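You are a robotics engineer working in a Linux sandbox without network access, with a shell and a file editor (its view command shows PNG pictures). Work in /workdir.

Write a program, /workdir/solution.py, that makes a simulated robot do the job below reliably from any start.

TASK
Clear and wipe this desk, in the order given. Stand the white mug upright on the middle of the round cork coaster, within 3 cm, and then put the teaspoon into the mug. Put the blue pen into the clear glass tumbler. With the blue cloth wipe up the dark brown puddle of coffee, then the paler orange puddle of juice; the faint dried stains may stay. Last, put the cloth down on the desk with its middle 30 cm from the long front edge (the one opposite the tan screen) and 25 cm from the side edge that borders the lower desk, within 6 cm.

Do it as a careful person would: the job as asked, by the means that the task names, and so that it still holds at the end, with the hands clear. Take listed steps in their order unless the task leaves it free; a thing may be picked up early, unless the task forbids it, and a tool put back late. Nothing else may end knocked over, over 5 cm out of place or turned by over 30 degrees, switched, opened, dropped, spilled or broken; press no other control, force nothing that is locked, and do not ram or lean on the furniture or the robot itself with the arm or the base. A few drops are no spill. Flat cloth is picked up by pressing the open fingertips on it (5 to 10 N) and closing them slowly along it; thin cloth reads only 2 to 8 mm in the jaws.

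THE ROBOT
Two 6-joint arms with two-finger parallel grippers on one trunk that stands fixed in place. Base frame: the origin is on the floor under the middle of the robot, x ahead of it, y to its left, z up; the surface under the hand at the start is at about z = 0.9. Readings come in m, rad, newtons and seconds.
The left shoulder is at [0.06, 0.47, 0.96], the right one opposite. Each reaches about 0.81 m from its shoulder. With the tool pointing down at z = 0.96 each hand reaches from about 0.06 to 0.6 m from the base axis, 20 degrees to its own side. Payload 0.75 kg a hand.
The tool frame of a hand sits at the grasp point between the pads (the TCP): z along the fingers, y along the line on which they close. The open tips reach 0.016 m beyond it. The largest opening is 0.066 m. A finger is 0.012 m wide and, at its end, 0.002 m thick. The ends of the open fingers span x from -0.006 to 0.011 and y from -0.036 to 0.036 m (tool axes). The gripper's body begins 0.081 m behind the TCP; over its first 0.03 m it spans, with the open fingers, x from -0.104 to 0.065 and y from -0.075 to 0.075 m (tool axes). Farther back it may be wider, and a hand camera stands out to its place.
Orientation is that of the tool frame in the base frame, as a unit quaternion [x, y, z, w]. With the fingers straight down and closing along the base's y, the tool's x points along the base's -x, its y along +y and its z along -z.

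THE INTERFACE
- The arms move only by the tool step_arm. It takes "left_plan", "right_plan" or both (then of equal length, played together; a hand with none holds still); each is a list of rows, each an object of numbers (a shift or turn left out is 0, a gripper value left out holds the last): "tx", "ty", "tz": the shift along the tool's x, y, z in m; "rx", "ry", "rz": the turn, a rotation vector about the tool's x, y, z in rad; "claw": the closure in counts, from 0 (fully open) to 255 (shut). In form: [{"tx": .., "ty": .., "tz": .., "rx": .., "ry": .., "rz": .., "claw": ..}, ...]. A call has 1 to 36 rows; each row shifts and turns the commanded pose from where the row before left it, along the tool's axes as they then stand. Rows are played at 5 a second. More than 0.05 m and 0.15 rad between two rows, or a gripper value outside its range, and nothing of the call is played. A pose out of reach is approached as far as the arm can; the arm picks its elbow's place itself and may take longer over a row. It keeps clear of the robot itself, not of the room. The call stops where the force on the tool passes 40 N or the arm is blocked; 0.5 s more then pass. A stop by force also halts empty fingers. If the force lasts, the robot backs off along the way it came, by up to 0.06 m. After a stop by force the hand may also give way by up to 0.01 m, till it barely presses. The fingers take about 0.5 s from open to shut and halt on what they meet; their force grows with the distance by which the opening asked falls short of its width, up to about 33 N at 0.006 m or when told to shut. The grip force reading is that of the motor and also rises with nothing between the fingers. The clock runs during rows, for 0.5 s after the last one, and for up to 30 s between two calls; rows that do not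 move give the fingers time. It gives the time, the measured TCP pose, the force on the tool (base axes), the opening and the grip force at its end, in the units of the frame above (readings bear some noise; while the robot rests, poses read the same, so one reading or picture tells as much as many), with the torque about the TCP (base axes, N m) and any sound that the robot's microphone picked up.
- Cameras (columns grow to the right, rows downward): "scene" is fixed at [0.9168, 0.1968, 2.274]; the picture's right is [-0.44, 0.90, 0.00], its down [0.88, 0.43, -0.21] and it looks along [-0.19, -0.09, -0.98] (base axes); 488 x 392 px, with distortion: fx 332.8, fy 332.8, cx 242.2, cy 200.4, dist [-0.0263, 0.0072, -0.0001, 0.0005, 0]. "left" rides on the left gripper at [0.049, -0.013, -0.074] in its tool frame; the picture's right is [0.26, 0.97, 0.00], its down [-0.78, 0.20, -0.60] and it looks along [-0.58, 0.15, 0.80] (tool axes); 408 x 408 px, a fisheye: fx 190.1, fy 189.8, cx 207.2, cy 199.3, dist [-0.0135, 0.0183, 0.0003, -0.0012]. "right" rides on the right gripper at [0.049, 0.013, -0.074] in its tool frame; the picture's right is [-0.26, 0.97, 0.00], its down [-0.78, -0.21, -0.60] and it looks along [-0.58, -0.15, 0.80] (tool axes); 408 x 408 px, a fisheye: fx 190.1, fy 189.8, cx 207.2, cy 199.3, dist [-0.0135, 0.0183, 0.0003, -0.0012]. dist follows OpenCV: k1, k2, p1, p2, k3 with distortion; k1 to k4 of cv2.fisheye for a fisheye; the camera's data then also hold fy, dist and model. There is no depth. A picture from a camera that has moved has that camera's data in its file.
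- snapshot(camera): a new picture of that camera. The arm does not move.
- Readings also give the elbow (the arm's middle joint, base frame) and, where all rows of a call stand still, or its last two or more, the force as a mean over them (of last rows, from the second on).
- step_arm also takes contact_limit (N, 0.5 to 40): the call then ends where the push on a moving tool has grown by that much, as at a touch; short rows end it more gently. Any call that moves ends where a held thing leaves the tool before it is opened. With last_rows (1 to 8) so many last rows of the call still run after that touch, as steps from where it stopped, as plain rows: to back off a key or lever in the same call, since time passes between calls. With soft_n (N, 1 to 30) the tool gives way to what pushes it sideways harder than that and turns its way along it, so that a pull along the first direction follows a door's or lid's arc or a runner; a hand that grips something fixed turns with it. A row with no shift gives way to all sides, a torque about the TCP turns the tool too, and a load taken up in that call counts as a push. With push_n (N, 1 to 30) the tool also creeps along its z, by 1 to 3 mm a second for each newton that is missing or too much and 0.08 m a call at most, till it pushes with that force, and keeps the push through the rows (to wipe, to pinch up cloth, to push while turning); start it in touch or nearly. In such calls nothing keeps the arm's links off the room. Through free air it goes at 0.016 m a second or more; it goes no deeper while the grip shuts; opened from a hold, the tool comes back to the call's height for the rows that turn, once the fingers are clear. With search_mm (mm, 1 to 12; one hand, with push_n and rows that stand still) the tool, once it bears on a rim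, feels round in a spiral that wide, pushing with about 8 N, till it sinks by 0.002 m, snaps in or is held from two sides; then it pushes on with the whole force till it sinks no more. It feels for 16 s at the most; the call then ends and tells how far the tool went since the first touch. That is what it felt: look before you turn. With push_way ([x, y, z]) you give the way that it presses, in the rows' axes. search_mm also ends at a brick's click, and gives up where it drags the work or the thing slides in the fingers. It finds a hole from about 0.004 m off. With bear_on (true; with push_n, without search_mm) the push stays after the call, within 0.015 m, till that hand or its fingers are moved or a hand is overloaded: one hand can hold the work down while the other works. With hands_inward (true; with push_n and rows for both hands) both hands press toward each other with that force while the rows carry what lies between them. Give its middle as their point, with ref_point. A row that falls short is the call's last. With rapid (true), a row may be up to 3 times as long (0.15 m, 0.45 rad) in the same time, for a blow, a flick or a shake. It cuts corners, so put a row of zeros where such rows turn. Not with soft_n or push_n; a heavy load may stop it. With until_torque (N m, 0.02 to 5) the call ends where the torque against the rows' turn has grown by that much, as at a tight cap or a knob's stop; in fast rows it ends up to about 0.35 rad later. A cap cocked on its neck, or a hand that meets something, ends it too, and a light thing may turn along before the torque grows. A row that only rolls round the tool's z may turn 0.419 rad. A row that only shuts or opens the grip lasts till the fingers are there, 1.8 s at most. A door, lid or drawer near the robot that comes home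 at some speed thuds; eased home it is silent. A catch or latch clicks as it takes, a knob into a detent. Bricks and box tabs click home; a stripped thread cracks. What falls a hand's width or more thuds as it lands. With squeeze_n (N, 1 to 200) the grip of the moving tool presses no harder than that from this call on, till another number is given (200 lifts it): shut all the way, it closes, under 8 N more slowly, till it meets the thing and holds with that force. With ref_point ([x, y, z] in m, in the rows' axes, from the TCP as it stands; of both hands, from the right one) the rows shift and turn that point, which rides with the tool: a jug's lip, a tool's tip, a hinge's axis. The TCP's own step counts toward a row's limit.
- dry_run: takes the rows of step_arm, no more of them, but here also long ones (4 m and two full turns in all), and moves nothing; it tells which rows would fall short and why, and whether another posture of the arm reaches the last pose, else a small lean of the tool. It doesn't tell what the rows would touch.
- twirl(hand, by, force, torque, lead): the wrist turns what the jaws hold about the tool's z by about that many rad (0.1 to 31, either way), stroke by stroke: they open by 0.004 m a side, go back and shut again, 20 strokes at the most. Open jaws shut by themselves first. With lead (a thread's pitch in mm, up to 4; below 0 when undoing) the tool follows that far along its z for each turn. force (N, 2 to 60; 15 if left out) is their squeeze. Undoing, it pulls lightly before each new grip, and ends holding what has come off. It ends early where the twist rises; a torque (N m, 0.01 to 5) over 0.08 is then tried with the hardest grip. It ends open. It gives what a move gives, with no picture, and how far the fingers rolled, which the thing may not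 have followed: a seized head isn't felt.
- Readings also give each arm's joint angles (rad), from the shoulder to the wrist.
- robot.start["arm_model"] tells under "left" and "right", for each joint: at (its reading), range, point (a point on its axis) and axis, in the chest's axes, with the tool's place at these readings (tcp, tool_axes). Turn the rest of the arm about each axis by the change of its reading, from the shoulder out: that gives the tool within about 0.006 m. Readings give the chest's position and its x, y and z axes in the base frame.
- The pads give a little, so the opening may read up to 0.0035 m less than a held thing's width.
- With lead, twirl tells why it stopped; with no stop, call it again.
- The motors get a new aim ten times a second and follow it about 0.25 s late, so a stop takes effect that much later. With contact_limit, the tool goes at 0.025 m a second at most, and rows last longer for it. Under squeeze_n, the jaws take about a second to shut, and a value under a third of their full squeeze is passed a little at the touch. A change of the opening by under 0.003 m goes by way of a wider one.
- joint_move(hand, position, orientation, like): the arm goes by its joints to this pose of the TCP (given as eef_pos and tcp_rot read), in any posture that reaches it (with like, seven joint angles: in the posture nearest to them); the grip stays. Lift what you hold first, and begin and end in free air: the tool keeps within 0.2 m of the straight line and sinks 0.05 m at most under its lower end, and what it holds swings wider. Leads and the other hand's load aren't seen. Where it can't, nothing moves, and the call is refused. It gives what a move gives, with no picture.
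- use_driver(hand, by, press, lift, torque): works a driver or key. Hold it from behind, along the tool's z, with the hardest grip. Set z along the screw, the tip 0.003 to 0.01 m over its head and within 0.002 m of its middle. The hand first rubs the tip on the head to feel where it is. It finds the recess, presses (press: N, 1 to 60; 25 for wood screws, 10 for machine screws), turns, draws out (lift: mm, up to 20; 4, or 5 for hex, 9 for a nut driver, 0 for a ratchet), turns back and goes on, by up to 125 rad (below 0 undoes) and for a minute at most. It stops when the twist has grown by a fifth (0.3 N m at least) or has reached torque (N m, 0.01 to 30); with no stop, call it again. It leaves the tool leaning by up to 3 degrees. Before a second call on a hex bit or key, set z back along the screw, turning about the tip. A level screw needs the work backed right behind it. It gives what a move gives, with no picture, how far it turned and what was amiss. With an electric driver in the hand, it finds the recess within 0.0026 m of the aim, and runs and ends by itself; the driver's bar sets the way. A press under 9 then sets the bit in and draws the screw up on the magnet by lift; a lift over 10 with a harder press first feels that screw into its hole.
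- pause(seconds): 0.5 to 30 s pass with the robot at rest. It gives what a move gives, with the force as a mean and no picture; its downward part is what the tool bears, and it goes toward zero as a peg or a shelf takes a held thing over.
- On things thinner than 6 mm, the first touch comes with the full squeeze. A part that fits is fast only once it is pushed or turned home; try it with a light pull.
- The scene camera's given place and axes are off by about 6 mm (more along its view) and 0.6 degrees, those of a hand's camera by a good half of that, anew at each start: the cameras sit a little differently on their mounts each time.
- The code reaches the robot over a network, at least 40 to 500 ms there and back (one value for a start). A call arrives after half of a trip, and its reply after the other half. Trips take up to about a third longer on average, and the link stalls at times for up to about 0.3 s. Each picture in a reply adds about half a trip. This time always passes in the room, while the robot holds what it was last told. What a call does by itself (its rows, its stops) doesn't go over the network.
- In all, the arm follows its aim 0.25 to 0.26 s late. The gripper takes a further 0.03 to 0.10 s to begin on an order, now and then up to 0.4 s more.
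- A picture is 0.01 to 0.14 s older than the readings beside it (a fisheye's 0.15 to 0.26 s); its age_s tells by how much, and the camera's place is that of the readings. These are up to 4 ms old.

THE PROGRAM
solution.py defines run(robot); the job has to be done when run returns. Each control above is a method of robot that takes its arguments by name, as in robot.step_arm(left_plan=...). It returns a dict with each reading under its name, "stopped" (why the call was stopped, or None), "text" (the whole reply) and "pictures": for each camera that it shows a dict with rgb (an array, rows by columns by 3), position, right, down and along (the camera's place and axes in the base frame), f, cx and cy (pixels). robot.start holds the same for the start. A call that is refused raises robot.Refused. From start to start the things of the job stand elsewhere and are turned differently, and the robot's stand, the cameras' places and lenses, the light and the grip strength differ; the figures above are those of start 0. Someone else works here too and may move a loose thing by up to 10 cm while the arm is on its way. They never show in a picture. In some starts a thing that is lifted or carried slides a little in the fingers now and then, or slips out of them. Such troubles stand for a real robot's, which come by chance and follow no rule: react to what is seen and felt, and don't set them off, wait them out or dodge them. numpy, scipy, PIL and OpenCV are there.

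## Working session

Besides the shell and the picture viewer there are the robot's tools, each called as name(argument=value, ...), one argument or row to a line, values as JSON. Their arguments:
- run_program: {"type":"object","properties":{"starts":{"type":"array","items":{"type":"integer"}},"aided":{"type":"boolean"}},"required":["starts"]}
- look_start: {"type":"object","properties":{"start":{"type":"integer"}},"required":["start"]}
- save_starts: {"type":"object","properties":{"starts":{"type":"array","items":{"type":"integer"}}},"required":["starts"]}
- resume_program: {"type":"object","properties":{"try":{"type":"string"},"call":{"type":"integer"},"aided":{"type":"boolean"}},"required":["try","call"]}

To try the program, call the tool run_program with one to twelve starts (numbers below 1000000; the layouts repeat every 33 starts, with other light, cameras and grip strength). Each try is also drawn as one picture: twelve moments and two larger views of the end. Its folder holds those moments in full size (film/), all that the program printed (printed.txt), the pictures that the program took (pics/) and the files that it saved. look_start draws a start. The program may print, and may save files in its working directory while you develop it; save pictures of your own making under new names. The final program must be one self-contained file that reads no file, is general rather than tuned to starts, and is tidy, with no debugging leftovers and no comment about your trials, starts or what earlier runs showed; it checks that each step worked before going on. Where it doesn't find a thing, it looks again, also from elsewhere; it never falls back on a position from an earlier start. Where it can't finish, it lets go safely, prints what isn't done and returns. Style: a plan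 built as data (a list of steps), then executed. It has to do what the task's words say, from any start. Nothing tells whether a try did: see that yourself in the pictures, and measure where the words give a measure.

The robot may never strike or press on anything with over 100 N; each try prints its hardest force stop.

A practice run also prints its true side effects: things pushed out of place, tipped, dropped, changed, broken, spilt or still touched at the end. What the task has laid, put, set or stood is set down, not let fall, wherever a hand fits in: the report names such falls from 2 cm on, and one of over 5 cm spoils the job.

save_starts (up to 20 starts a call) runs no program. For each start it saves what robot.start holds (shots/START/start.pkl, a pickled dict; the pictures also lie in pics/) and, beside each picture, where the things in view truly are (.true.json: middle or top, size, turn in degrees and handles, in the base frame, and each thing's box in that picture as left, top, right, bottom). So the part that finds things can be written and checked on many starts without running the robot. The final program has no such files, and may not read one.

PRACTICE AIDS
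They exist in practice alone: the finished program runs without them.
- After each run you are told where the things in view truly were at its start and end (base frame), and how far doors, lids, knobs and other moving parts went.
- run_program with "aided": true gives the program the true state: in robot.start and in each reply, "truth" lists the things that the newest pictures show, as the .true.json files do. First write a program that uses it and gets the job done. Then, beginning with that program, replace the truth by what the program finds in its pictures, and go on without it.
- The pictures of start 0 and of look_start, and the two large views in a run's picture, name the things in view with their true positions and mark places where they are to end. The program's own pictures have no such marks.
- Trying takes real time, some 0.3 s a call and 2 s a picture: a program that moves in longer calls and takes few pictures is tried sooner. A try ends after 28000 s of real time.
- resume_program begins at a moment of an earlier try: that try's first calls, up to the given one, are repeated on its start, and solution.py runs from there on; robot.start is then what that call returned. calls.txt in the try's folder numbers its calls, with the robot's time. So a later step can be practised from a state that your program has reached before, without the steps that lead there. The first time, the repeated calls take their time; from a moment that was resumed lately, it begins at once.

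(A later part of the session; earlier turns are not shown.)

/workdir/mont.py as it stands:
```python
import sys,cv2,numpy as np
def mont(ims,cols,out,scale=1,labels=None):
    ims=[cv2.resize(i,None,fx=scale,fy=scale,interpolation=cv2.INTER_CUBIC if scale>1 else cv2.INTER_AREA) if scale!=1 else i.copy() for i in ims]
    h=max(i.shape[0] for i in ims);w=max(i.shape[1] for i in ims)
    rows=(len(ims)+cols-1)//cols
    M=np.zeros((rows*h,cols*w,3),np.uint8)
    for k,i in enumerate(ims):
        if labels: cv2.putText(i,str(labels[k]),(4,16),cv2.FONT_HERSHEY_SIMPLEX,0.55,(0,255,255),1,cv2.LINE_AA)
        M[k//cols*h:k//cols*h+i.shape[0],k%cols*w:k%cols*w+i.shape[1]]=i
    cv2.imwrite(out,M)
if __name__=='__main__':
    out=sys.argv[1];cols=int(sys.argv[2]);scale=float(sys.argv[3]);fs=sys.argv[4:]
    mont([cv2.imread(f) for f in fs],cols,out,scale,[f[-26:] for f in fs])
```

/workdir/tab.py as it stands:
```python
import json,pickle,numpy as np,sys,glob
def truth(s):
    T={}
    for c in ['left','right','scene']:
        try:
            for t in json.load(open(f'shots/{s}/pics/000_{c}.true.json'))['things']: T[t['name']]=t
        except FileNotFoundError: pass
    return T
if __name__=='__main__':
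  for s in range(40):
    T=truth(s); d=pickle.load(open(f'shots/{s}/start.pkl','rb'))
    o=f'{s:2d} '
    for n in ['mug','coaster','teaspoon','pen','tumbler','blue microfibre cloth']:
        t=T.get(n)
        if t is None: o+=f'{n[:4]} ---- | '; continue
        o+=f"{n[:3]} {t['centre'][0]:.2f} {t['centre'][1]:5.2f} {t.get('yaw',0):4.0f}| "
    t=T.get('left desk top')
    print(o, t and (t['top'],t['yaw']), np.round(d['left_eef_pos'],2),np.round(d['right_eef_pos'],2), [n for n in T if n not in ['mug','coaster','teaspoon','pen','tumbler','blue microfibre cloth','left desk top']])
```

```bash
cd /workdir; cat src/c_cam.py src/d_desk.py
```

```text
# ---------------------------------------------------------------------------------------------
# Pictures
# ---------------------------------------------------------------------------------------------
def blur(image, sigma):
    return cv2.GaussianBlur(image.astype(np.float32), (0, 0), sigma)


def blur_within(image, weight, sigma, floor=1e-3):
    """Blur that takes in only the weighted pixels."""
    weight = weight.astype(np.float32)
    if image.ndim == 3:
        return blur(image * weight[..., None], sigma) / (blur(weight, sigma)[..., None] + floor)
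    return blur(image * weight, sigma) / (blur(weight, sigma) + floor)


def disc(radius):
    size = 2 * max(int(round(radius)), 1) + 1
    return cv2.getStructuringElement(cv2.MORPH_ELLIPSE, (size, size))


def morph(mask, operation, radius):
    return cv2.morphologyEx(mask.astype(np.uint8), operation, disc(radius)) > 0


def sample(image, uv):
    """Bilinear samples of an image at pixels (last axis: column, row); 0 outside."""
    flat = np.asarray(uv, np.float32).reshape(-1, 2)
    padded = np.resize(flat, (-(-len(flat) // 512), 512, 2))
    values = cv2.remap(image.astype(np.float32, copy=False), padded, None, cv2.INTER_LINEAR)
    return values.reshape((-1,) + image.shape[2:])[:len(flat)].reshape(
        np.shape(uv)[:-1] + image.shape[2:])


class Grid:
    """A square-celled map of a level plane: columns run along x, rows along y."""

    def __init__(self, low, high, cell):
        self.low, self.cell = np.asarray(low, float), cell
        xs, ys = (np.arange(a, b, cell) for a, b in zip(low, high))
        self.xy = np.stack(np.meshgrid(xs, ys), -1)

    @classmethod
    def around(cls, centre, reach, cell):
        return cls(np.asarray(centre)[:2] - reach, np.asarray(centre)[:2] + reach, cell)

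    def index(self, xy):
        return (np.asarray(xy) - self.low) / self.cell

    def distance(self, xy):
        return np.linalg.norm(self.xy - xy, axis=-1)

    def peak(self, score):
        at = np.unravel_index(np.argmax(score), score.shape)
        return self.xy[at].copy(), float(score[at])


class View:
    """One picture with its lens and pose. `tone` holds lightness, warmth and greenness as
    logarithms relative to the bare desk; `seen` is false where the robot hides the room."""

    def __init__(self, picture):
        self.rgb = np.asarray(picture["rgb"])
        u, _, vt = np.linalg.svd(np.array([picture[k] for k in ("right", "down", "along")]).T)
        self.pose = Pose(np.array(picture["position"], float), u @ vt)
        self.focal = np.array([picture["f"], picture.get("fy", picture["f"])])
        self.centre = np.array([picture["cx"], picture["cy"]])
        self.dist = np.array(list(picture.get("dist", [])) + [0.0] * 5)
        self.fisheye = picture.get("model") == "fisheye"
        rows, columns = self.rgb.shape[:2]
        self.pixels = np.stack(np.meshgrid(np.arange(columns), np.arange(rows)), -1).astype(float)
        self.seen = np.ones((rows, columns), bool)
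        if self.fisheye:
            lit = morph(self.rgb.max(-1) > 12, cv2.MORPH_OPEN, 2)
            radius = np.linalg.norm(self.pixels - self.centre, axis=-1)
            self.seen = radius < radius[lit].max() - 6
        r, g, b = np.moveaxis(np.log(self.rgb.astype(np.float32) + 10), -1, 0)
        self.colour = np.dstack([0.3 * r + 0.55 * g + 0.15 * b, r - b, g - (r + b) / 2])
        self.tone = self.rays = None

    def lens(self, points):
        x, y, z = np.moveaxis(points, -1, 0)
        k = self.dist
        if self.fisheye:
            r = np.hypot(x, y) + 1e-12
            angle = np.arctan2(r, z)
            a2 = np.minimum(angle ** 2, 2.0)
            gain = angle * (1 + a2 * (k[0] + a2 * (k[1] + a2 * (k[2] + a2 * k[3])))) / r
            return np.stack([x * gain, y * gain], -1) * self.focal + self.centre
        z = np.maximum(z, 1e-3)
        x, y = x / z, y / z
        r2 = np.minimum(x * x + y * y, 2.0)
        gain = 1 + r2 * (k[0] + r2 * (k[1] + r2 * k[4]))
        return np.stack([x * gain + 2 * k[2] * x * y + k[3] * (r2 + 2 * x * x),
                         y * gain + 2 * k[3] * x * y + k[2] * (r2 + 2 * y * y)],
                        -1) * self.focal + self.centre

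    def project(self, points):
        return self.lens((np.asarray(points, float) - self.pose.p) @ self.pose.R)

    def own_rays(self, uv):
        """Unit rays through pixels, in the camera's own axes."""
        wanted = (np.asarray(uv, float) - self.centre) / self.focal
        flat = wanted.copy()
        for _ in range(5):
            r = np.linalg.norm(flat, axis=-1, keepdims=True) + 1e-12
            angle = r if self.fisheye else np.arctan(r)
            rays = np.concatenate([flat / r * np.sin(angle), np.cos(angle)], -1)
            flat = flat + wanted - (self.lens(rays) - self.centre) / self.focal
        return rays

    def on_plane(self, uv=None, z=DESK_Z):
        """Where pixels (all of them, if none are given) look at a level plane."""
        if uv is None and self.rays is None:
            self.rays = self.own_rays(self.pixels)
        rays = (self.rays if uv is None else self.own_rays(uv)) @ self.pose.R.T
        reach = (z - self.pose.p[2]) / np.minimum(rays[..., 2:], -1e-3)
        return self.pose.p[:2] + rays[..., :2] * reach

    def at(self, points, image=None):
        """An image's values (the tone, if none is given) at points, and which of them show."""
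        uv = self.project(points)
        return sample(self.tone if image is None else image, uv), sample(self.seen, uv) > 0.99

    def top(self, grid, z=DESK_Z, image=None):
        return self.at(at_height(grid.xy, z), image)

    def grain(self, point):
        """About how many metres a pixel spans there."""
        return norm(point - self.pose.p) / self.focal[0]

    def hide(self, points, margin=0):
        """Mark the outline of these points as hidden."""
        mask = np.zeros(self.seen.shape, np.uint8)
        cv2.fillConvexPoly(mask, cv2.convexHull(self.project(points).round().astype(np.int32)), 1)
        self.seen &= ~(morph(mask, cv2.MORPH_DILATE, margin) if margin else mask > 0)

    def balance(self, desk=None):
        """Work out the tone, taking the bare desk's smoothly varying colour as zero."""
        small = cv2.blur(self.colour, (3, 3))[::4, ::4]
        xy = self.on_plane(self.pixels[::4, ::4])
        usable = self.seen[::4, ::4] & (np.linalg.norm(xy - (0.45, 0), axis=-1) < 1.1)
        if desk is not None and (usable & (desk.inset(xy) > 0.02)).sum() > 100:
            usable &= desk.inset(xy) > 0.02
        light = usable & (small[..., 0] > np.percentile(small[usable, 0], 85) - 0.3)
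        bare = np.zeros_like(small) + np.median(small[light], axis=0)
        for sigma, slack in ((30, 0.3), (12, 0.2), (6, 0.12), (4, 0.09)):
            off = small - bare
            plain = usable & (np.abs(off[..., 0]) < slack) & \
                (np.hypot(off[..., 1], off[..., 2]) < 0.03 + 0.15 * slack)
            bare += blur_within(off, plain, sigma, 0.03)
        self.tone = self.colour - sample(np.pad(bare, ((0, 1), (0, 1), (0, 0)), "edge"),
                                         self.pixels / 4)
        return self


# The hand's shape in tool axes. A finger's y counts outward from its inner face.
FINGER_TIP = np.array([[x, y, z] for xs, depth, z in (((-0.0015, 0.009), 0.002, TIP),
                                                      ((-0.01, 0.0225), 0.023, -0.045))
                       for x in xs for y in (0, depth)])
FINGER_ROOT = np.array([[x, y, z] for x in (-0.012, 0.025) for y in (0, 0.03)
                        for z in (-0.041, -0.075)])
HAND_BODY = np.array([[x, y, z] for x in (-0.104, 0.065) for y in (-0.075, 0.075)
                      for z in (-0.081, -0.13)])
BALL = np.array([unit((x, y, z)) for x in (-1, 0, 1) for y in (-1, 0, 1) for z in (-1, 0, 1)
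                 if (x, y, z) != (0, 0, 0)])


def finger_parts(gap):
    return [(part + (0, gap / 2, 0)) * (1, sign, 1)
            for part in (FINGER_TIP, FINGER_ROOT) for sign in (1, -1)]


def with_edges(corners):
    """Corners with points along the lines between them, for lenses that bend lines."""
    shares = np.linspace(0, 1, 5)[:, None, None, None]
    return (corners[:, None] + shares * (corners - corners[:, None])).reshape(-1, 3)


def hide_arm(view, side, q, gap):
    """Mask an arm that the picture shows from outside."""
    elbow, wrist, tool = chain(side, q)
    shoulder = SHOULDER[side]
    links = ((shoulder - 0.06 * UP, shoulder, 0.075), (shoulder, elbow, 0.065),
             (elbow, wrist, 0.055), (wrist, tool.apply((0, 0, -0.11)), 0.05))
    for a, b, radius in links:
        view.hide(np.vstack([a + radius * BALL, b + radius * BALL]), 3)
    view.hide(tool.apply(HAND_BODY), 3)
    view.hide(tool.apply(np.vstack(finger_parts(gap))), 4)


def hide_own_hand(view, tool, gap, margin):
    """Mask the fingers and the rail in the picture of that hand's camera."""
    for part in finger_parts(gap):
        view.hide(tool.apply(with_edges(part)), margin)
    rays = view.own_rays(view.pixels[::4, ::4]) @ view.pose.R.T @ tool.R
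    ahead = (rays[..., 2] > -0.2 * rays[..., 0]).astype(np.float32)
    view.seen &= sample(ahead, np.minimum(view.pixels / 4, np.array(ahead.shape[::-1]) - 1)) > 0.5


# ---------------------------------------------------------------------------------------------
# Finding the desk
# ---------------------------------------------------------------------------------------------
@dataclass
class Desk:
    corner: np.ndarray
    along: np.ndarray

    @property
    def inward(self):
        return -leftward(self.along)

    def place(self, from_side, from_front):
        return self.corner + np.multiply.outer(from_side, self.along) + \
            np.multiply.outer(from_front, self.inward)

    def measure(self, xy):
        """Distances from the side edge and from the front edge."""
        return (xy - self.corner) @ self.along, (xy - self.corner) @ self.inward

    def inset(self, xy):
        """Distance from the border of the part of the desk that is worked on."""
        side, front = self.measure(xy)
        return np.minimum(np.minimum(side, 1.02 - side), np.minimum(front, 0.58 - front))


def is_bare(tone):
    return (tone[..., 0] > -0.3) & (np.hypot(tone[..., 1], tone[..., 2]) < 0.07)


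def edge_offsets(view, points, normal, reach):
    """How far along the normal the desk's top begins at these points, and how clearly."""
    steps = np.arange(-reach, reach + 1e-6, 0.001)
    tone, seen = view.at(at_height(points[:, None] + steps[:, None] * normal, DESK_Z))
    rise = np.gradient(cv2.GaussianBlur(np.exp(tone[..., 0]), (9, 1), 2), axis=1)
    return steps[rise.argmax(1)], rise.max(1) * seen.all(1)


def find_desk(view):
    """The front edge is the long border beside the cloth; the side edge closes it on the right."""
    grid = Grid((-0.5, -1.4), (1.5, 1.6), 0.008)
    tone, seen = view.top(grid)
    bare = is_bare(tone) & seen
    blue = blur(seen & (tone[..., 1] < -0.7), 4) * (blur(bare, 12) > 0.15)
    anchor, strength = grid.peak(blue)
    if strength < 0.2:
        return None
    on, off = grid.xy[bare] - anchor, grid.xy[seen & ~bare] - anchor
    angles, scores, depths = np.radians(np.arange(0, 360, 2.0)), [], []
    for angle in angles:
        inside, outside = (np.histogram(-p @ heading(angle), 50, (0, 0.5),
                                        weights=np.exp(-(p ** 2).sum(1) / 0.4))[0] for p in (on, off))
        step = (inside - outside)[:-3] - (inside - outside)[3:]
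        scores.append(step.max())
        depths.append(0.01 * (step.argmax() + 2))
    best = int(np.argmax(np.array(scores) + np.roll(scores, -len(angles) // 4)))
    if scores[best] < 50:
        return None
    desk = Desk(anchor - heading(angles[best]) * depths[best], leftward(heading(angles[best])))
    spots = np.arange(-0.3, 1.0, 0.01)
    for reach in (0.03, 0.012):
        offset, weight = edge_offsets(view, desk.place(spots, 0.0), desk.inward, reach)
        weight, line = np.minimum(weight, 0.03) * (weight > 0.015), np.zeros(2)
        for slack in (0.03, 0.008, 0.004, 0.002):
            fit = weight / (1 + ((offset - np.polyval(line, spots)) / slack) ** 2)
            line = np.polyfit(spots, offset, 1, w=fit + 1e-9)
        desk = Desk(desk.place(0.0, line[1]), unit(desk.along + line[0] * desk.inward))
    spots, depths = np.arange(-0.55, 0.2, 0.004), np.arange(0.01, 0.13, 0.004)
    tone, seen = view.at(at_height(desk.place(spots[:, None], depths[None, :]), DESK_Z))
    on, off = (is_bare(tone) & seen).mean(1), (~is_bare(tone) & seen).mean(1)
    ends = np.cumsum(off - on)
    end = int(np.argmax(ends))
    if min(off[max(end - 3, 0):end + 1].max(), on[end:end + 5].max()) < 0.45:
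        return None
    desk.corner = desk.place(spots[end], 0.0)
    offset, weight = edge_offsets(view, desk.place(0.0, depths), desk.along, 0.012)
    if (weight > 0.015).sum() > 5:
        desk.corner = desk.place(np.median(offset[weight > 0.015]), 0.0)
    return desk
```

```bash
cd /workdir; cat src/e_find.py
```

```text
# ---------------------------------------------------------------------------------------------
# Finding the things
# ---------------------------------------------------------------------------------------------
@dataclass
class Thing:
    """`angle` points to a mug's handle, a spoon's bowl or a pen's tip, or along a cloth."""
    xy: np.ndarray
    angle: float = 0.0
    score: float = 0.0
    outline: np.ndarray = field(default_factory=lambda: np.zeros((0, 2)))
    area: float = 0.0

    def ends(self):
        half = heading(self.angle) * STICK_LENGTH / 2
        return self.xy - half, self.xy + half


def ramp(value, zero, one):
    return np.clip((value - zero) / (one - zero), 0, 1)


def climb(score, start, steps, rounds=4):
    """Pattern search for the nearest maximum of a score."""
    here, steps = np.array(start, float), np.diag(steps).astype(float)
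    best = score(here)
    for _ in range(rounds):
        for _ in range(12):
            tries = np.vstack([here + steps, here - steps])
            values = [score(t) for t in tries]
            if max(values) <= best:
                break
            here, best = tries[int(np.argmax(values))], max(values)
        steps /= 2
    return here, best


def spread(image, kernel):
    """Weighted mean of an image under a kernel, at every cell."""
    return cv2.filter2D(image.astype(np.float32), -1, (kernel / kernel.sum()).astype(np.float32),
                        borderType=cv2.BORDER_CONSTANT)


def ring(grid, inner, outer):
    reach = int(outer / grid.cell) + 1
    radius = np.hypot(*np.mgrid[-reach:reach + 1, -reach:reach + 1]) * grid.cell
    return ramp(radius, inner - grid.cell, inner) * ramp(radius, outer + grid.cell, outer)


def cup_points(thing, radius=MUG_RADIUS, handle=False):
    rim = thing.xy + radius * circle(16)
    if handle:
        rim = thing.xy + np.array([[r, s] for r in (0.035, 0.078) for s in (-0.008, 0.008)]) @ \
            np.array([heading(thing.angle), leftward(heading(thing.angle))])
    return np.vstack([at_height(rim, DESK_Z + 0.015 * handle), at_height(rim, DESK_Z + MUG_HEIGHT)])


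class Survey:
    """Looks for things in one picture, over the desk or only near a given spot. What has been
    found is blotted out, so that it is not taken for something else."""

    def __init__(self, view, desk, near=None, reach=0.2):
        self.view, self.desk = view, desk
        if near is None:
            corners = desk.place(np.array([-0.06, -0.06, 1.05, 1.05]),
                                 np.array([-0.06, 0.6, -0.06, 0.6]))
            self.grid = Grid(corners.min(0), corners.max(0), 0.0025)
        else:
            self.grid = Grid.around(near, reach, 0.002)
        self.inset = desk.inset(self.grid.xy)
        self.tone, self.seen = view.top(self.grid)
        self.taken = np.zeros(view.seen.shape, np.uint8)
        self.on_desk = morph(desk.inset(view.on_plane()) > 0.002, cv2.MORPH_ERODE, 2)

    def cells(self, metres):
        return metres / self.grid.cell

    def blot(self, points, margin=0.006):
        points = np.asarray(points, float)
        mask = np.zeros_like(self.taken)
        hull = cv2.convexHull(self.view.project(points).round().astype(np.int32))
        cv2.fillConvexPoly(mask, hull, 1)
        self.taken |= morph(mask, cv2.MORPH_DILATE, min(margin / self.view.grain(points.mean(0)), 12))

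    def blot_thing(self, name, thing):
        if name in ("mug", "tumbler"):
            self.blot(cup_points(thing), 0.005)
            if name == "mug":
                self.blot(cup_points(thing, handle=True), 0.005)
        elif name in ("pen", "spoon"):
            self.blot(at_height(thing.ends(), DESK_Z + 0.005), 0.011)
            if name == "spoon":
                bowl = thing.xy + 0.048 * heading(thing.angle)
                self.blot(at_height(bowl + 0.018 * circle(8), DESK_Z + 0.005))
        else:
            self.blot(at_height(thing.outline, DESK_Z + 0.003), 0.012 if name == "cloth" else 0.006)

    def free(self, z=DESK_Z):
        """Cells of that level which show and are not blotted out."""
        taken, seen = self.view.top(self.grid, z, self.taken)
        return seen & (taken < 0.5)

    def usable(self):
        """Pixels that show a part of the desk that is not blotted out."""
        return (self.on_desk & self.view.seen & (self.taken == 0)).astype(np.float32)

    def patches(self, mask):
        """The connected patches of a mask as things, the largest first."""
        found = []
        for contour in cv2.findContours(mask.astype(np.uint8), cv2.RETR_EXTERNAL,
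                                        cv2.CHAIN_APPROX_NONE)[0]:
            m = cv2.moments(contour)
            if m["m00"] > 0:
                centre = self.grid.low + np.array([m["m10"], m["m01"]]) / m["m00"] * self.grid.cell
                angle = 0.5 * np.arctan2(2 * m["mu11"], m["mu20"] - m["mu02"])
                found.append(Thing(centre, angle, 1.0, self.grid.low + contour[:, 0] * self.grid.cell,
                                   m["m00"] * self.grid.cell ** 2))
        return sorted(found, key=lambda thing: -thing.area)

    def detail(self):
        """The picture's fine marks: its tone less the tone of the surroundings."""
        spot = at_height(self.grid.xy.mean((0, 1)), DESK_Z)
        size = 2 * int(np.clip(0.022 / self.view.grain(spot), 3, 30)) + 1
        coded = np.clip(self.view.tone * (100, 200, 200) + 128, 0, 255).astype(np.uint8)
        wide = np.clip((cv2.medianBlur(coded, size) - 128.0) / (100, 200, 200),
                       (-0.35, -0.04, -0.04), (0.2, 0.04, 0.04))
        return (self.view.tone - wide).astype(np.float32)

    def cloth(self):
        blue = self.seen & (self.tone[..., 1] < -0.5) & (self.inset > -0.05)
        blue = morph(morph(blue, cv2.MORPH_CLOSE, self.cells(0.004)), cv2.MORPH_OPEN, self.cells(0.011))
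        found = self.patches(blue)
        return found[0] if found and found[0].area > 0.0015 else None

    def coaster(self):
        cork = ramp(self.view.tone[..., 1], 0.15, 0.35) * ramp(self.view.tone[..., 0], -0.65, -0.45)
        level = DESK_Z + COASTER_HEIGHT
        flat = self.view.top(self.grid, level, cork)[0] * self.free() * (self.inset > 0)
        xy, fill = self.grid.peak(spread(flat, ring(self.grid, 0.02, 0.048)))
        if fill < 0.33:
            return None
        spokes = circle(48)[:, None] * np.array([-0.004, -0.002, 0.002, 0.004])[:, None]

        def border(xy):
            points = at_height(xy + COASTER_RADIUS * circle(48)[:, None] + spokes, level - 0.002)
            values, seen = self.view.at(points, cork)
            return np.mean(seen.all(1) * np.maximum(values @ (0.5, 0.5, -0.5, -0.5), 0))

        starts = xy + np.vstack([[0, 0], 0.008 * circle(8), 0.016 * circle(12)])
        xy, score = climb(border, max(starts, key=border), (0.004, 0.004))
        return Thing(xy, 0.0, score, xy + COASTER_RADIUS * circle(32)) if score > 0.2 else None

    def puddles(self):
        """The coffee and the juice; either may be None."""
        wet = self.free() & (self.tone[..., 1] > 0.42) & (self.inset > 0.004)
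        found = {"coffee": None, "juice": None}
        for patch in self.patches(morph(wet, cv2.MORPH_CLOSE, self.cells(0.006))):
            inside = wet & (self.grid.distance(patch.xy) < 0.02)
            if patch.area > 4e-4 and inside.any():
                name = "coffee" if np.median(self.tone[inside, 0]) < -0.7 else "juice"
                found[name] = found[name] or patch
        return found

    def mug(self):
        view, level = self.view, DESK_Z + MUG_HEIGHT
        light, warmth = view.tone[..., 0], view.tone[..., 1]
        china = ramp(warmth, -0.02, -0.08) * ramp(warmth, -0.5, -0.35)
        white = (china * ramp(light, -0.65, -0.4)).astype(np.float32)
        free = self.free(level) & (self.inset > -0.03)
        rim = spread(view.top(self.grid, level, white)[0] * free, ring(self.grid, 0.033, 0.038))
        hollow = np.maximum(china, ramp(light, -0.4, -0.8) * ramp(np.abs(warmth + 0.1), 0.4, 0.3))
        inside = spread(view.top(self.grid, level, hollow)[0] * free, ring(self.grid, 0, 0.03))
        rough = rim * inside * (self.inset > 0)
        xy, fill = self.grid.peak(rough)
        if fill < 0.08:
            return None
        step = max(0.0045, 1.6 * view.grain(at_height(xy, level)))
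        radii = MUG_RADIUS - MUG_WALL / 2 + np.array([-step, 0, step])
        spokes = circle(48)[:, None] * radii[:, None]

        def ridge(xy):
            tone, seen = view.at(at_height(xy + spokes, level))
            inner = np.clip(tone[:, 1, 0] - tone[:, 0, 0], -0.1, 0.2)
            outer = np.clip(tone[:, 1, 0] - tone[:, 2, 0] + tone[:, 2, 1] - tone[:, 1, 1], -0.1, 0.2)
            pale = ramp(tone[:, 1, 0], -0.6, -0.3) * ramp(np.abs(tone[:, 1, 1] + 0.15), 0.25, 0.15)
            return np.mean(seen.all(1) * pale * (inner + outer + 2 * np.minimum(inner, outer))) / 0.8

        starts = self.grid.xy[::2, ::2][(rough > 0.7 * fill)[::2, ::2]]
        xy, score = climb(ridge, max([xy, *starts], key=ridge), (0.002, 0.002), 3)
        if score < 0.1:
            return None
        return Thing(xy, self.handle(xy, white), score)

    def handle(self, xy, white):
        """The direction in which a mug's handle stands out from its body."""
        body = np.zeros_like(self.taken)
        hull = cv2.convexHull(self.view.project(cup_points(Thing(xy), 0.043)).round().astype(np.int32))
        glazed = ramp(np.abs(self.view.tone[..., 1] + 0.12), 0.14, 0.1) * ramp(self.view.tone[..., 0], 0.4, 0.25)
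        beside = morph(white * glazed > 0.4, cv2.MORPH_OPEN, 1) * self.on_desk * (1 - cv2.fillConvexPoly(body, hull, 1))
        angles = np.arange(72) * np.pi / 36
        loop = ((0.05, 0.078), (0.06, 0.077), (0.068, 0.07), (0.073, 0.058), (0.07, 0.042))
        points = np.stack([at_height(xy + r * circle(72), DESK_Z + z) for r, z in loop], 1)
        values, seen = self.view.at(points, beside)
        total = (values * seen).mean(1)
        total = total + 0.5 * (np.roll(total, 1) + np.roll(total, -1))
        return float(wrap(angles[np.argmax(total - 0.5 * np.minimum(np.roll(total, 5), np.roll(total, -5)))]))

    def tumbler(self):
        view, level = self.view, DESK_Z + GLASS_HEIGHT
        marks = ramp(-self.detail()[..., 0], 0.02, 0.12).astype(np.float32)
        usable = self.usable()

        def ring_score(z, radius):
            dark, use = (view.top(self.grid, z, image)[0] for image in (marks * usable, usable))
            means = [spread(dark, k) / (spread(use, k) + 0.12) for k in
                     (ring(self.grid, r - 0.0008, r + 0.0008) for r in radius + np.array([-0.008, 0, 0.008]))]
            return means[1] - 0.5 * (means[0] + means[2])

        rough = ring_score(level, GLASS_RADIUS - 0.001) + 0.5 * ring_score(DESK_Z + 0.012, 0.027)
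        xy, score = self.grid.peak(rough * (self.inset > 0.01))
        if score < 0.25:
            return None
        soft = blur(marks * usable, 0.7)
        rim = (GLASS_RADIUS - 0.001) * circle(64)
        xy, _ = climb(lambda xy: view.at(at_height(xy + rim, level), soft)[0].mean(), xy, (0.001, 0.001), 2)
        return Thing(xy, 0.0, score)

    def stick(self, parts, least):
        """The best match of a long thing, given as (image, weight, points along and across it)."""
        level, usable = DESK_Z + 0.005, self.usable()
        parts = [((image * usable).astype(np.float32), weight, points) for image, weight, points in parts]
        maps = [blur(self.view.top(self.grid, level, image)[0], self.cells(0.0015)) for image, _, _ in parts]

        def turned(points, angle):
            return points @ np.array([heading(angle), leftward(heading(angle))])

        def match(state):
            return sum(weight * self.view.at(at_height(state[:2] + turned(points, state[2]), level),
                                             image)[0].mean() for image, weight, points in parts)

        marked = (blur(maps[0], self.cells(0.008)) * (self.inset > 0))[::2, ::2]
        centres = self.grid.xy[::2, ::2].reshape(-1, 2)[np.argsort(marked, axis=None)[-700:]]
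        peaks = []
        for angle in np.radians(np.arange(0, 360, 5)):
            total = sum(weight * sample(flat, self.grid.index(centres[:, None] + turned(points, angle))).mean(1)
                        for flat, (_, weight, points) in zip(maps, parts))
            peaks.append((total.max(), *centres[total.argmax()], angle))
        fits = [climb(match, peak[1:], (0.003, 0.003, 0.04), 3) for peak in sorted(peaks)[-4:]]
        state, score = max(fits, key=lambda fit: fit[1])
        return Thing(state[:2], float(wrap(state[2])), score) if score > least else None

    def pen(self):
        light, warmth = self.view.tone[..., 0], self.view.tone[..., 1]
        blue, dark = ramp(warmth, -0.15, -0.6), ramp(light, -0.2, -0.8)
        return self.stick([(blue, 0.6, strip(-0.066, 0.018, 0.002)), (dark, 0.5, strip(-0.066, 0.06, 0.002)),
                           (blue, -0.15, strip(0.03, 0.06, 0.002)),
                           (np.maximum(blue, dark), -0.8, np.vstack([
                               strip(-0.06, 0.06, 0.015), strip(-0.086, -0.078, 0.002),
                               strip(0.074, 0.082, 0.002)]))], 0.25)

    def spoon(self):
        light, warmth, _ = np.moveaxis(self.detail(), -1, 0)
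        steel = ramp(np.hypot(light / 0.3, np.minimum(warmth, 0) / 0.12), 0.15, 1.0) * \
            ramp(np.abs(warmth), 0.45, 0.25)
        bowl = np.vstack([circle(12) * (0.017, 0.01), circle(6) * (0.008, 0.005)]) + (0.048, 0)
        around = np.vstack([strip(-0.07, 0.014, 0.014), strip(-0.086, -0.078, 0.002),
                            (circle(16) * (0.031, 0.023) + (0.048, 0))[np.r_[0:7, 10:16]]])
        return self.stick([(steel, 0.6, strip(-0.067, 0.026, 0.0015)), (steel, 0.4, bowl),
                           (steel, -1.0, around)], 0.3)


def strip(start, end, half_width):
    return np.array([[s, w] for s in np.arange(start, end + 1e-6, 0.004) for w in (-half_width, half_width)])


def find_things(view, desk, near=None, reach=0.2,
                names=("cloth", "coaster", "puddles", "mug", "pen", "spoon", "tumbler")):
    survey, things = Survey(view, desk, near, reach), {}
    for name in names:
        found = getattr(survey, name)()
        for key, thing in (found if name == "puddles" else {name: found}).items():
            if thing is not None:
                things[key] = thing
                survey.blot_thing(key, thing)
    return things
```

```bash
cd /workdir; cat src/f_arm.py src/g_calib.py; cat dev.py
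```

```text
# ---------------------------------------------------------------------------------------------
# Moving an arm
# ---------------------------------------------------------------------------------------------
class Setback(Exception):
    """A step did not work out; the desk has to be looked at again."""


def friction_lag(q, rising):
    """How far each joint's reading stays from its command after moving up or down its scale."""
    load = 4.4 * np.sin(q[1] + UPPER_ARM_KINK) + 4.2 * np.sin(q[1] + q[2])
    when_rising = np.array([0.0, -0.004, -0.005, -0.003, 0.0, -0.003])
    when_falling = np.array([0.003, 0.0047 * load, 0.007, 0.003, 0.007, 0.004])
    return np.where(rising, when_rising, when_falling)


class Arm:
    """One arm. Poses and joint angles given to it are true ones: it takes off the calibrated
    joint offsets and leads each joint by what friction will hold back."""

    def __init__(self, robot, side):
        self.robot, self.side = robot, side
        self.offsets = np.zeros(6)
        self.take(robot.start)
        self.command = forward(side, self.reading)
        self.mount = self.command.inverse() @ View(robot.start["pictures"][side]).pose
        self.rising = np.ones(6, bool)
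        self.trim = np.zeros((2, 6))
        self.lead = np.zeros(6)
        self.in_step = False
        self.aim = self.q

    def take(self, reply):
        self.reading = np.delete(np.array(reply[f"{self.side}_joint angles"], float), 2)
        self.gap = reply[f"{self.side}_finger_gap"]
        self.force = np.array(reply.get(f"{self.side}_mean force") or reply[f"{self.side}_contact_force"])

    @property
    def q(self):
        return self.reading + self.offsets

    @property
    def pose(self):
        return forward(self.side, self.q)

    def send(self, rows, **options):
        for first in range(0, len(rows), 36):
            reply = self.robot.step_arm(**{f"{self.side}_plan": rows[first:first + 36]}, **options)
            self.take(reply)
            if reply["stopped"] or "out of reach" in reply["text"]:
                self.command, self.aim = forward(self.side, self.reading), self.q
                self.lead, self.in_step = np.zeros(6), False
                raise Setback(f"the {self.side} arm stopped: {reply['stopped'] or 'out of reach'}")

    def fall_in_step(self):
        """Give the controller an absolute pose, so that its command is known again."""
        pose = forward(self.side, self.reading)
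        self.take(self.robot.joint_move(hand=self.side, position=pose.p.tolist(),
                                        orientation=Rotation.from_matrix(pose.R).as_quat().tolist(),
                                        like=np.insert(self.reading, 2, 0.0).tolist()))
        self.command, self.lead, self.aim, self.in_step = pose, np.zeros(6), self.q, True

    def rows_to(self, target):
        """Rows that take the command to this pose."""
        step = self.command.inverse() @ target
        turn = turn_of(step.R)
        count = int(max(norm(step.p) / 0.049, norm(turn) / 0.148)) + 1
        self.command = target
        return [dict(zip(("tx", "ty", "tz", "rx", "ry", "rz"), map(float, (
            *rotation(turn * i / count).T @ step.p / count, *turn / count)))) for i in range(count)]

    def follow(self, path, speed=0.2, gap=None, free=True, rest=0):
        """Move along joint waypoints. `free` says that the tool touches nothing at the end."""
        path = np.vstack([self.q if free else self.aim, path])
        poses = [forward(self.side, q) for q in path]
        effort = np.cumsum([0] + [max(norm(b.p - a.p), 0.28 * norm(turn_of(a.R.T @ b.R))) + 1e-9
                                  for a, b in zip(poses, poses[1:])])
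        count = int(np.ceil(effort[-1] / (speed * 0.2)))
        pace = np.minimum(np.minimum(np.arange(count + 2), np.arange(count + 2)[::-1]) + 1, 3.0) \
            if count > 2 else np.ones(count)
        marks = np.cumsum(pace) / pace.sum() * effort[-1]
        rows, turning_point, asked = [], path[0].copy(), np.zeros(6, bool)
        for q in np.stack([np.interp(marks, effort, column) for column in path.T], 1):
            moved = np.abs(q - turning_point) > 0.003
            self.rising = np.where(moved, q > turning_point, self.rising)
            turning_point, asked = np.where(moved, q, turning_point), asked | moved
            lag = friction_lag(q, self.rising) + np.where(self.rising, *self.trim)
            self.lead = np.where(asked, -lag, self.lead)
            order = np.clip(q - self.offsets + self.lead, JOINT_MIN - 0.01, JOINT_MAX)
            rows += self.rows_to(forward(self.side, order))
        if gap is not None:
            rows[0]["claw"] = claw_for(gap)
        self.aim = path[-1]
        self.send(rows + [{"tx": 0.0}] * rest)
        if free:
            for row, direction in zip(self.trim, (self.rising, ~self.rising)):
                row += np.clip(self.q - self.aim, -0.015, 0.015) * (asked & direction)
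            self.trim = np.clip(self.trim, -0.03, 0.03)

    def line(self, start, end):
        """Joint waypoints of a straight move; None where it leaves the reach."""
        turn = turn_of(end.R @ start.R.T)
        count = int(max(norm(end.p - start.p) / 0.01, norm(turn) / 0.05)) + 1
        path = [joints_for(self.side, start.moved((end.p - start.p) * s, turn * s))
                for s in np.arange(1, count + 1) / count]
        return None if any(q is None or not within_limits(q) for q in path) else np.array(path)

    def glide(self, end, speed=0.1, gap=None, free=True, rest=0):
        """Move in a straight line."""
        path = self.line(self.pose if free else forward(self.side, self.aim), end)
        if path is None:
            raise Setback(f"the {self.side} arm cannot reach that far")
        self.follow(path, speed, gap, free, rest)

    def settle(self, target, tolerance=0.002, tries=3):
        for _ in range(tries):
            if norm(self.pose.p - target.p) > tolerance:
                self.glide(target, 0.05)

    def grip(self, gap, steps=1, rest=2, **options):
        """Open or shut the jaws to this gap, in so many rows."""
        claws = np.linspace(claw_for(self.gap), claw_for(gap), steps + 1)[1:]
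        self.send([{"claw": int(round(c))} for c in claws] + [{"tx": 0.0}] * rest, **options)


def claw_for(gap):
    return int(np.clip(round(255 * (1 - gap / FULL_GAP)), 0, 255))


def within_limits(q, margin=0.0):
    return bool(np.all(q >= JOINT_MIN + margin * np.array([1, 1, 0.2, 1, 1, 1])) and
                np.all(q <= JOINT_MAX - margin * np.array([1, 0.2, 1, 1, 0.5, 1])))


# ---------------------------------------------------------------------------------------------
# Calibration: joint offsets, hand camera mounts and the scene camera's pose, fitted together so
# that the hand cameras and the scene camera agree on the outlines that they see on the desk
# ---------------------------------------------------------------------------------------------
SCENE_DOUBT = [0.006, 0.006, 0.01] + [0.008] * 3
ARM_DOUBT = [0.015, 0.02, 0.02, 0.04, 0.035, 0.05] + [0.0035] * 3 + [0.005] * 3
POSE_DOUBT = np.array([0.001] * 3 + [0.003] * 3)


def slopes(function, x):
    """A function's value and its numerical Jacobian."""
    value = function(x)
    return value, np.stack([(function(x + 1e-5 * e) - value) / 1e-5 for e in np.eye(len(x))], 1)


def landmarks(desk, things):
    """Points on outlines: their place, outward normal, kind (index of `marks`) and doubt."""
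    groups = []
    sides, fronts = np.arange(0.02, 1.0, 0.02), np.arange(0.02, 0.3, 0.02)
    groups.append((desk.place(sides, 0.0), -desk.inward, DESK_Z, 0, 0.007))
    groups.append((desk.place(0.0, fronts), -desk.along, DESK_Z, 0, 0.007))
    if "coaster" in things:
        groups.append((things["coaster"].xy + COASTER_RADIUS * circle(24), circle(24), DESK_Z + 0.004, 1, 0.004))
    for name in {"coffee", "juice"} & set(things):
        outline = things[name].outline
        groups.append((outline[(outline @ circle(16).T).argmax(0)], circle(16), DESK_Z, 1, 0.006))
    if "pen" in things:
        along = heading(things["pen"].angle)
        for across in (leftward(along), -leftward(along)):
            spots = things["pen"].xy + np.linspace(-0.05, 0.045, 6)[:, None] * along + 0.005 * across
            groups.append((spots, across, DESK_Z + 0.005, 2, 0.005))
    return tuple(map(np.concatenate, zip(*[
        (at_height(xy, z), at_height(np.broadcast_to(normal, xy.shape), 0),
         np.full(len(xy), kind), np.full(len(xy), doubt)) for xy, normal, z, kind, doubt in groups])))


def marks(view):
    """Images that are high on the bare desk, on cork or puddles, and on the pen."""
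    light, warmth, _ = np.moveaxis(view.tone, -1, 0)
    return np.dstack([ramp(light, -0.7, -0.1) * ramp(np.abs(warmth), 0.2, 0.05), ramp(warmth, 0.15, 0.4),
                      ramp(light, -0.2, -0.7) * ramp(warmth, 0.1, -0.1)]).astype(np.float32)


def match_outlines(view, image, points, normals, kinds, reach):
    """Where the view shows each outline point, searched along its normal, and which were found."""
    steps = np.linspace(-reach, reach, 25)
    values, seen = view.at(points[:, None] + steps[:, None] * normals[:, None], image)
    values = values[np.arange(len(kinds)), :, kinds]
    fall = -np.gradient(cv2.GaussianBlur(values, (9, 1), 1.5), axis=1)
    peak, index = fall.argmax(1)[:, None], np.arange(25)
    weights = np.maximum(fall - 0.5 * fall.max(1, keepdims=True), 0) * (np.abs(index - peak) < 6)
    drop = np.where(index <= peak, values, 0).max(1) - np.where(index >= peak, values, 1).min(1)
    found = seen.all(1) & (drop > 0.4) & (peak[:, 0] % 24 > 0)
    return view.project(points + (weights @ steps / (weights.sum(1) + 1e-9))[:, None] * normals), found


def meet_plane(pose, rays, heights):
    rays = rays @ pose.R.T
    return pose.p + rays * ((heights - pose.p[2]) / np.minimum(rays[:, 2], -1e-3))[:, None]


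class Calibration:
    def __init__(self, arms, scene_pose):
        self.arms, self.given_scene = arms, scene_pose
        self.given_mount = {side: arm.mount for side, arm in arms.items()}
        self.slot = {side: slice(6 + 12 * i, 18 + 12 * i) for i, side in enumerate(arms)}
        self.doubt = np.array(SCENE_DOUBT + ARM_DOUBT * len(arms))
        self.x = np.zeros(len(self.doubt))
        self.sightings, self.tips, self.done = [], {}, set()

    def scene_pose(self, x=None):
        x = self.x if x is None else x
        return self.given_scene.moved(x[:3], x[3:6])

    def mount(self, side, x):
        return self.given_mount[side].moved(x[self.slot[side]][6:9], x[self.slot[side]][9:])

    def camera_pose(self, side, reading, x):
        return forward(side, reading + x[self.slot[side]][:6]) @ self.mount(side, x)

    def sight(self, side, reading, view, outlines, search):
        """Match one hand picture with the outlines, first turning it to its best fit."""
        points, normals, kinds, doubt = outlines
        view.pose = start = self.camera_pose(side, reading, self.x)
        image = marks(view)
        soft, rows = blur(image, 2.5), np.arange(len(kinds))

        def agreement(turn):
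            view.pose = start.moved(0.0, turn)
            values, seen = view.at(np.stack([points - 0.012 * normals, points + 0.012 * normals]), soft)
            return ((values[0] - values[1])[rows, kinds] * seen.all(0)) @ np.array([0.6, 1, 0])[kinds] - \
                0.5 * (turn @ turn) / 0.07 ** 2

        tilts = np.radians(np.arange(-search, search + 1, 2))
        x = np.r_[np.zeros(3), max((np.array([a, b, c]) for a in tilts for b in tilts
                                    for c in tilts[1::3] if search), key=agreement, default=np.zeros(3))]
        prior = np.diag(1 / np.array([0.012] * 3 + [0.07] * 3) ** 2)
        for reach in (0.025, 0.015, 0.008, 0.007):
            view.pose = start.moved(x[:3], x[3:])
            uv, found = match_outlines(view, image, points, normals, kinds, reach)
            rays, P, N = view.own_rays(uv[found]), points[found], normals[found]
            grain = 0.001 / (np.linalg.norm(view.project(P + 0.001 * N) - view.project(P), axis=1) + 1e-3)
            sigma = doubt[found] * np.hypot(1, grain / 0.003)
            for _ in range(3):
                miss, J = slopes(lambda x: ((meet_plane(start.moved(x[:3], x[3:]), rays, P[:, 2]) - P) * N).sum(1), x)
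                weight = 1 / (sigma * (1 + (miss / (reach / 3 + grain)) ** 2)) ** 2
                x = x - np.linalg.solve(J.T * weight @ J + prior, J.T * weight @ miss + prior @ x)
        keep = np.abs(miss) < 0.003 + grain
        if keep.sum() >= 20:
            scene = self.scene_pose()
            self.sightings.append((side, reading, rays[keep], (P[keep] - scene.p) @ scene.R,
                                   P[keep, 2], N[keep], sigma[keep]))

    def sight_fingers(self, side, views, gap):
        """Find the open fingertips, which stay dark while the room behind them changes."""
        image = np.max([np.clip(view.tone[..., 0], -1.0, -0.2) for view in views], 0).astype(np.float32)
        lens, camera, self.tips[side] = views[0].lens, self.mount(side, self.x).inverse(), []
        for part, sign in zip(finger_parts(gap), (1, -1)):
            tip = np.array([0.004, sign * (gap / 2 + 0.001), 0.008])
            uv = lens(camera.apply(tip))
            u, v = uv.round().astype(int)
            shape = np.ones((244, 244), np.float32)
            corners = (lens(camera.apply(with_edges(part))) - (u, v) + 30.5) * 4 - 0.5
            cv2.fillConvexPoly(shape, cv2.convexHull(corners.round().astype(np.int32)), 0)
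            fit = cv2.matchTemplate(image[v - 52:v + 53, u - 52:u + 53],
                                    cv2.resize(shape, (61, 61), interpolation=cv2.INTER_AREA), cv2.TM_CCOEFF_NORMED)
            _, best, _, at = cv2.minMaxLoc(cv2.resize(fit, None, fx=5, fy=5, interpolation=cv2.INTER_CUBIC))
            if best > 0.85:
                self.tips[side].append((tip, uv + (np.array(at) - 112) / 5, lens))

    def solve(self):
        """Fit all sightings; gives their median miss in metres."""
        for _ in range(4):
            H, g, misses = np.diag(1 / self.doubt ** 2), self.x / self.doubt ** 2, [np.zeros(1)]
            for side, reading, rays, scene_rays, z, normals, sigma in self.sightings:
                def gaps(y):
                    camera = self.camera_pose(side, reading, y[6:]).moved(y[:3], y[3:6])
                    apart = meet_plane(camera, rays, z) - meet_plane(self.scene_pose(y[6:]), scene_rays, z)
                    return (apart * normals).sum(1)

                miss, J = slopes(gaps, np.r_[np.zeros(6), self.x])
                slack, J = J[:, :6] * POSE_DOUBT, J[:, 6:]
                W = np.linalg.inv(np.diag(sigma ** 2 + miss ** 2) + slack @ slack.T)
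                H, g = H + J.T @ W @ J, g + J.T @ W @ miss
                misses.append(np.abs(miss))
            for side, tips in self.tips.items():
                for tip, uv, lens in tips:
                    miss, J = slopes(lambda x: (lens(self.mount(side, x).inverse().apply(tip)) - uv) / 1.5, self.x)
                    H, g = H + J.T @ J, g + J.T @ miss
            self.x = self.x - np.linalg.solve(H, g)
        for side, arm in self.arms.items():
            arm.aim = arm.aim + self.x[self.slot[side]][:6] - arm.offsets
            arm.offsets, arm.mount = self.x[self.slot[side]][:6], self.mount(side, self.x)
        return float(np.median(np.concatenate(misses)))


import glob,pickle,json,sys,time
src=''.join(open(f).read() for f in sorted(glob.glob('/workdir/src/*.py')))
exec(compile(src,'solution','exec'))
np.set_printoptions(precision=4,suppress=True,linewidth=200)
from mont import mont
from tab import truth
def start(s): return pickle.load(open(f'/workdir/shots/{s}/start.pkl','rb'))
def tone_img(t):
    return np.clip(np.dstack([128+t[...,0]*160-t[...,1]*300,128+t[...,0]*160+t[...,2]*300,128+t[...,0]*160+t[...,1]*300]),0,255).astype(np.uint8)
def true_desk(s):
    t=truth(s)['left desk top'];u=-heading(np.radians(t['yaw']));n=-leftward(u)
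    return np.array(t['top'][:2])-0.6*u-0.52*n,u,n
ALL=sorted(int(p.split('/')[-1]) for p in glob.glob('/workdir/shots/*'))
def rd(d,h): return Pose(np.array(d[h+'_eef_pos']),Rotation.from_quat(d[h+'_tcp_rot']).as_matrix())
def qq(d,h): return np.delete(d[h+'_joint angles'],2)
def scene_view(d,pic=None):
    v=View(pic or d['pictures']['scene'])
    for h in ('left','right'): hide_arm(v,h,qq(d,h),d[h+'_finger_gap'])
    return v.balance()
def draw(v,F,scale=4,crop=None,tone=False):
    im=cv2.resize(tone_img(v.tone) if tone else np.clip(v.rgb[...,::-1]*1.25,0,255).astype(np.uint8),None,fx=scale,fy=scale,interpolation=cv2.INTER_CUBIC)
    im[cv2.resize(v.seen.astype(np.uint8),im.shape[1::-1],interpolation=cv2.INTER_NEAREST)==0,2]=90
    def pl(P,closed=False,col=(0,255,0)): cv2.polylines(im,[((v.project(P)+0.5)*scale-0.5).round().astype(np.int32)],closed,col,1)
    for k,t in F.items():
        if k in('mug','tumbler'):
            z=DESK_Z+(MUG_HEIGHT if k=='mug' else GLASS_HEIGHT);pl(at_height(t.xy+0.039*circle(40),z),True)
            if k=='mug': pl(at_height([t.xy+r*heading(t.angle) for r in (0.04,0.078)],0.975))
        elif k in('pen','spoon'):
            a,b=t.ends();pl(at_height(np.linspace(a,b,8),0.905));pl(at_height(b+0.004*circle(8),0.905),True,(0,0,255))
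        elif len(t.outline): pl(at_height(t.outline,0.902),True)
    if crop is not None:
        c=(v.project(crop[0])*scale).astype(int);r=crop[1]*scale;im=np.pad(im,((r,r),(r,r),(0,0)))[c[1]:c[1]+2*r,c[0]:c[0]+2*r]
    return np.ascontiguousarray(im)
```

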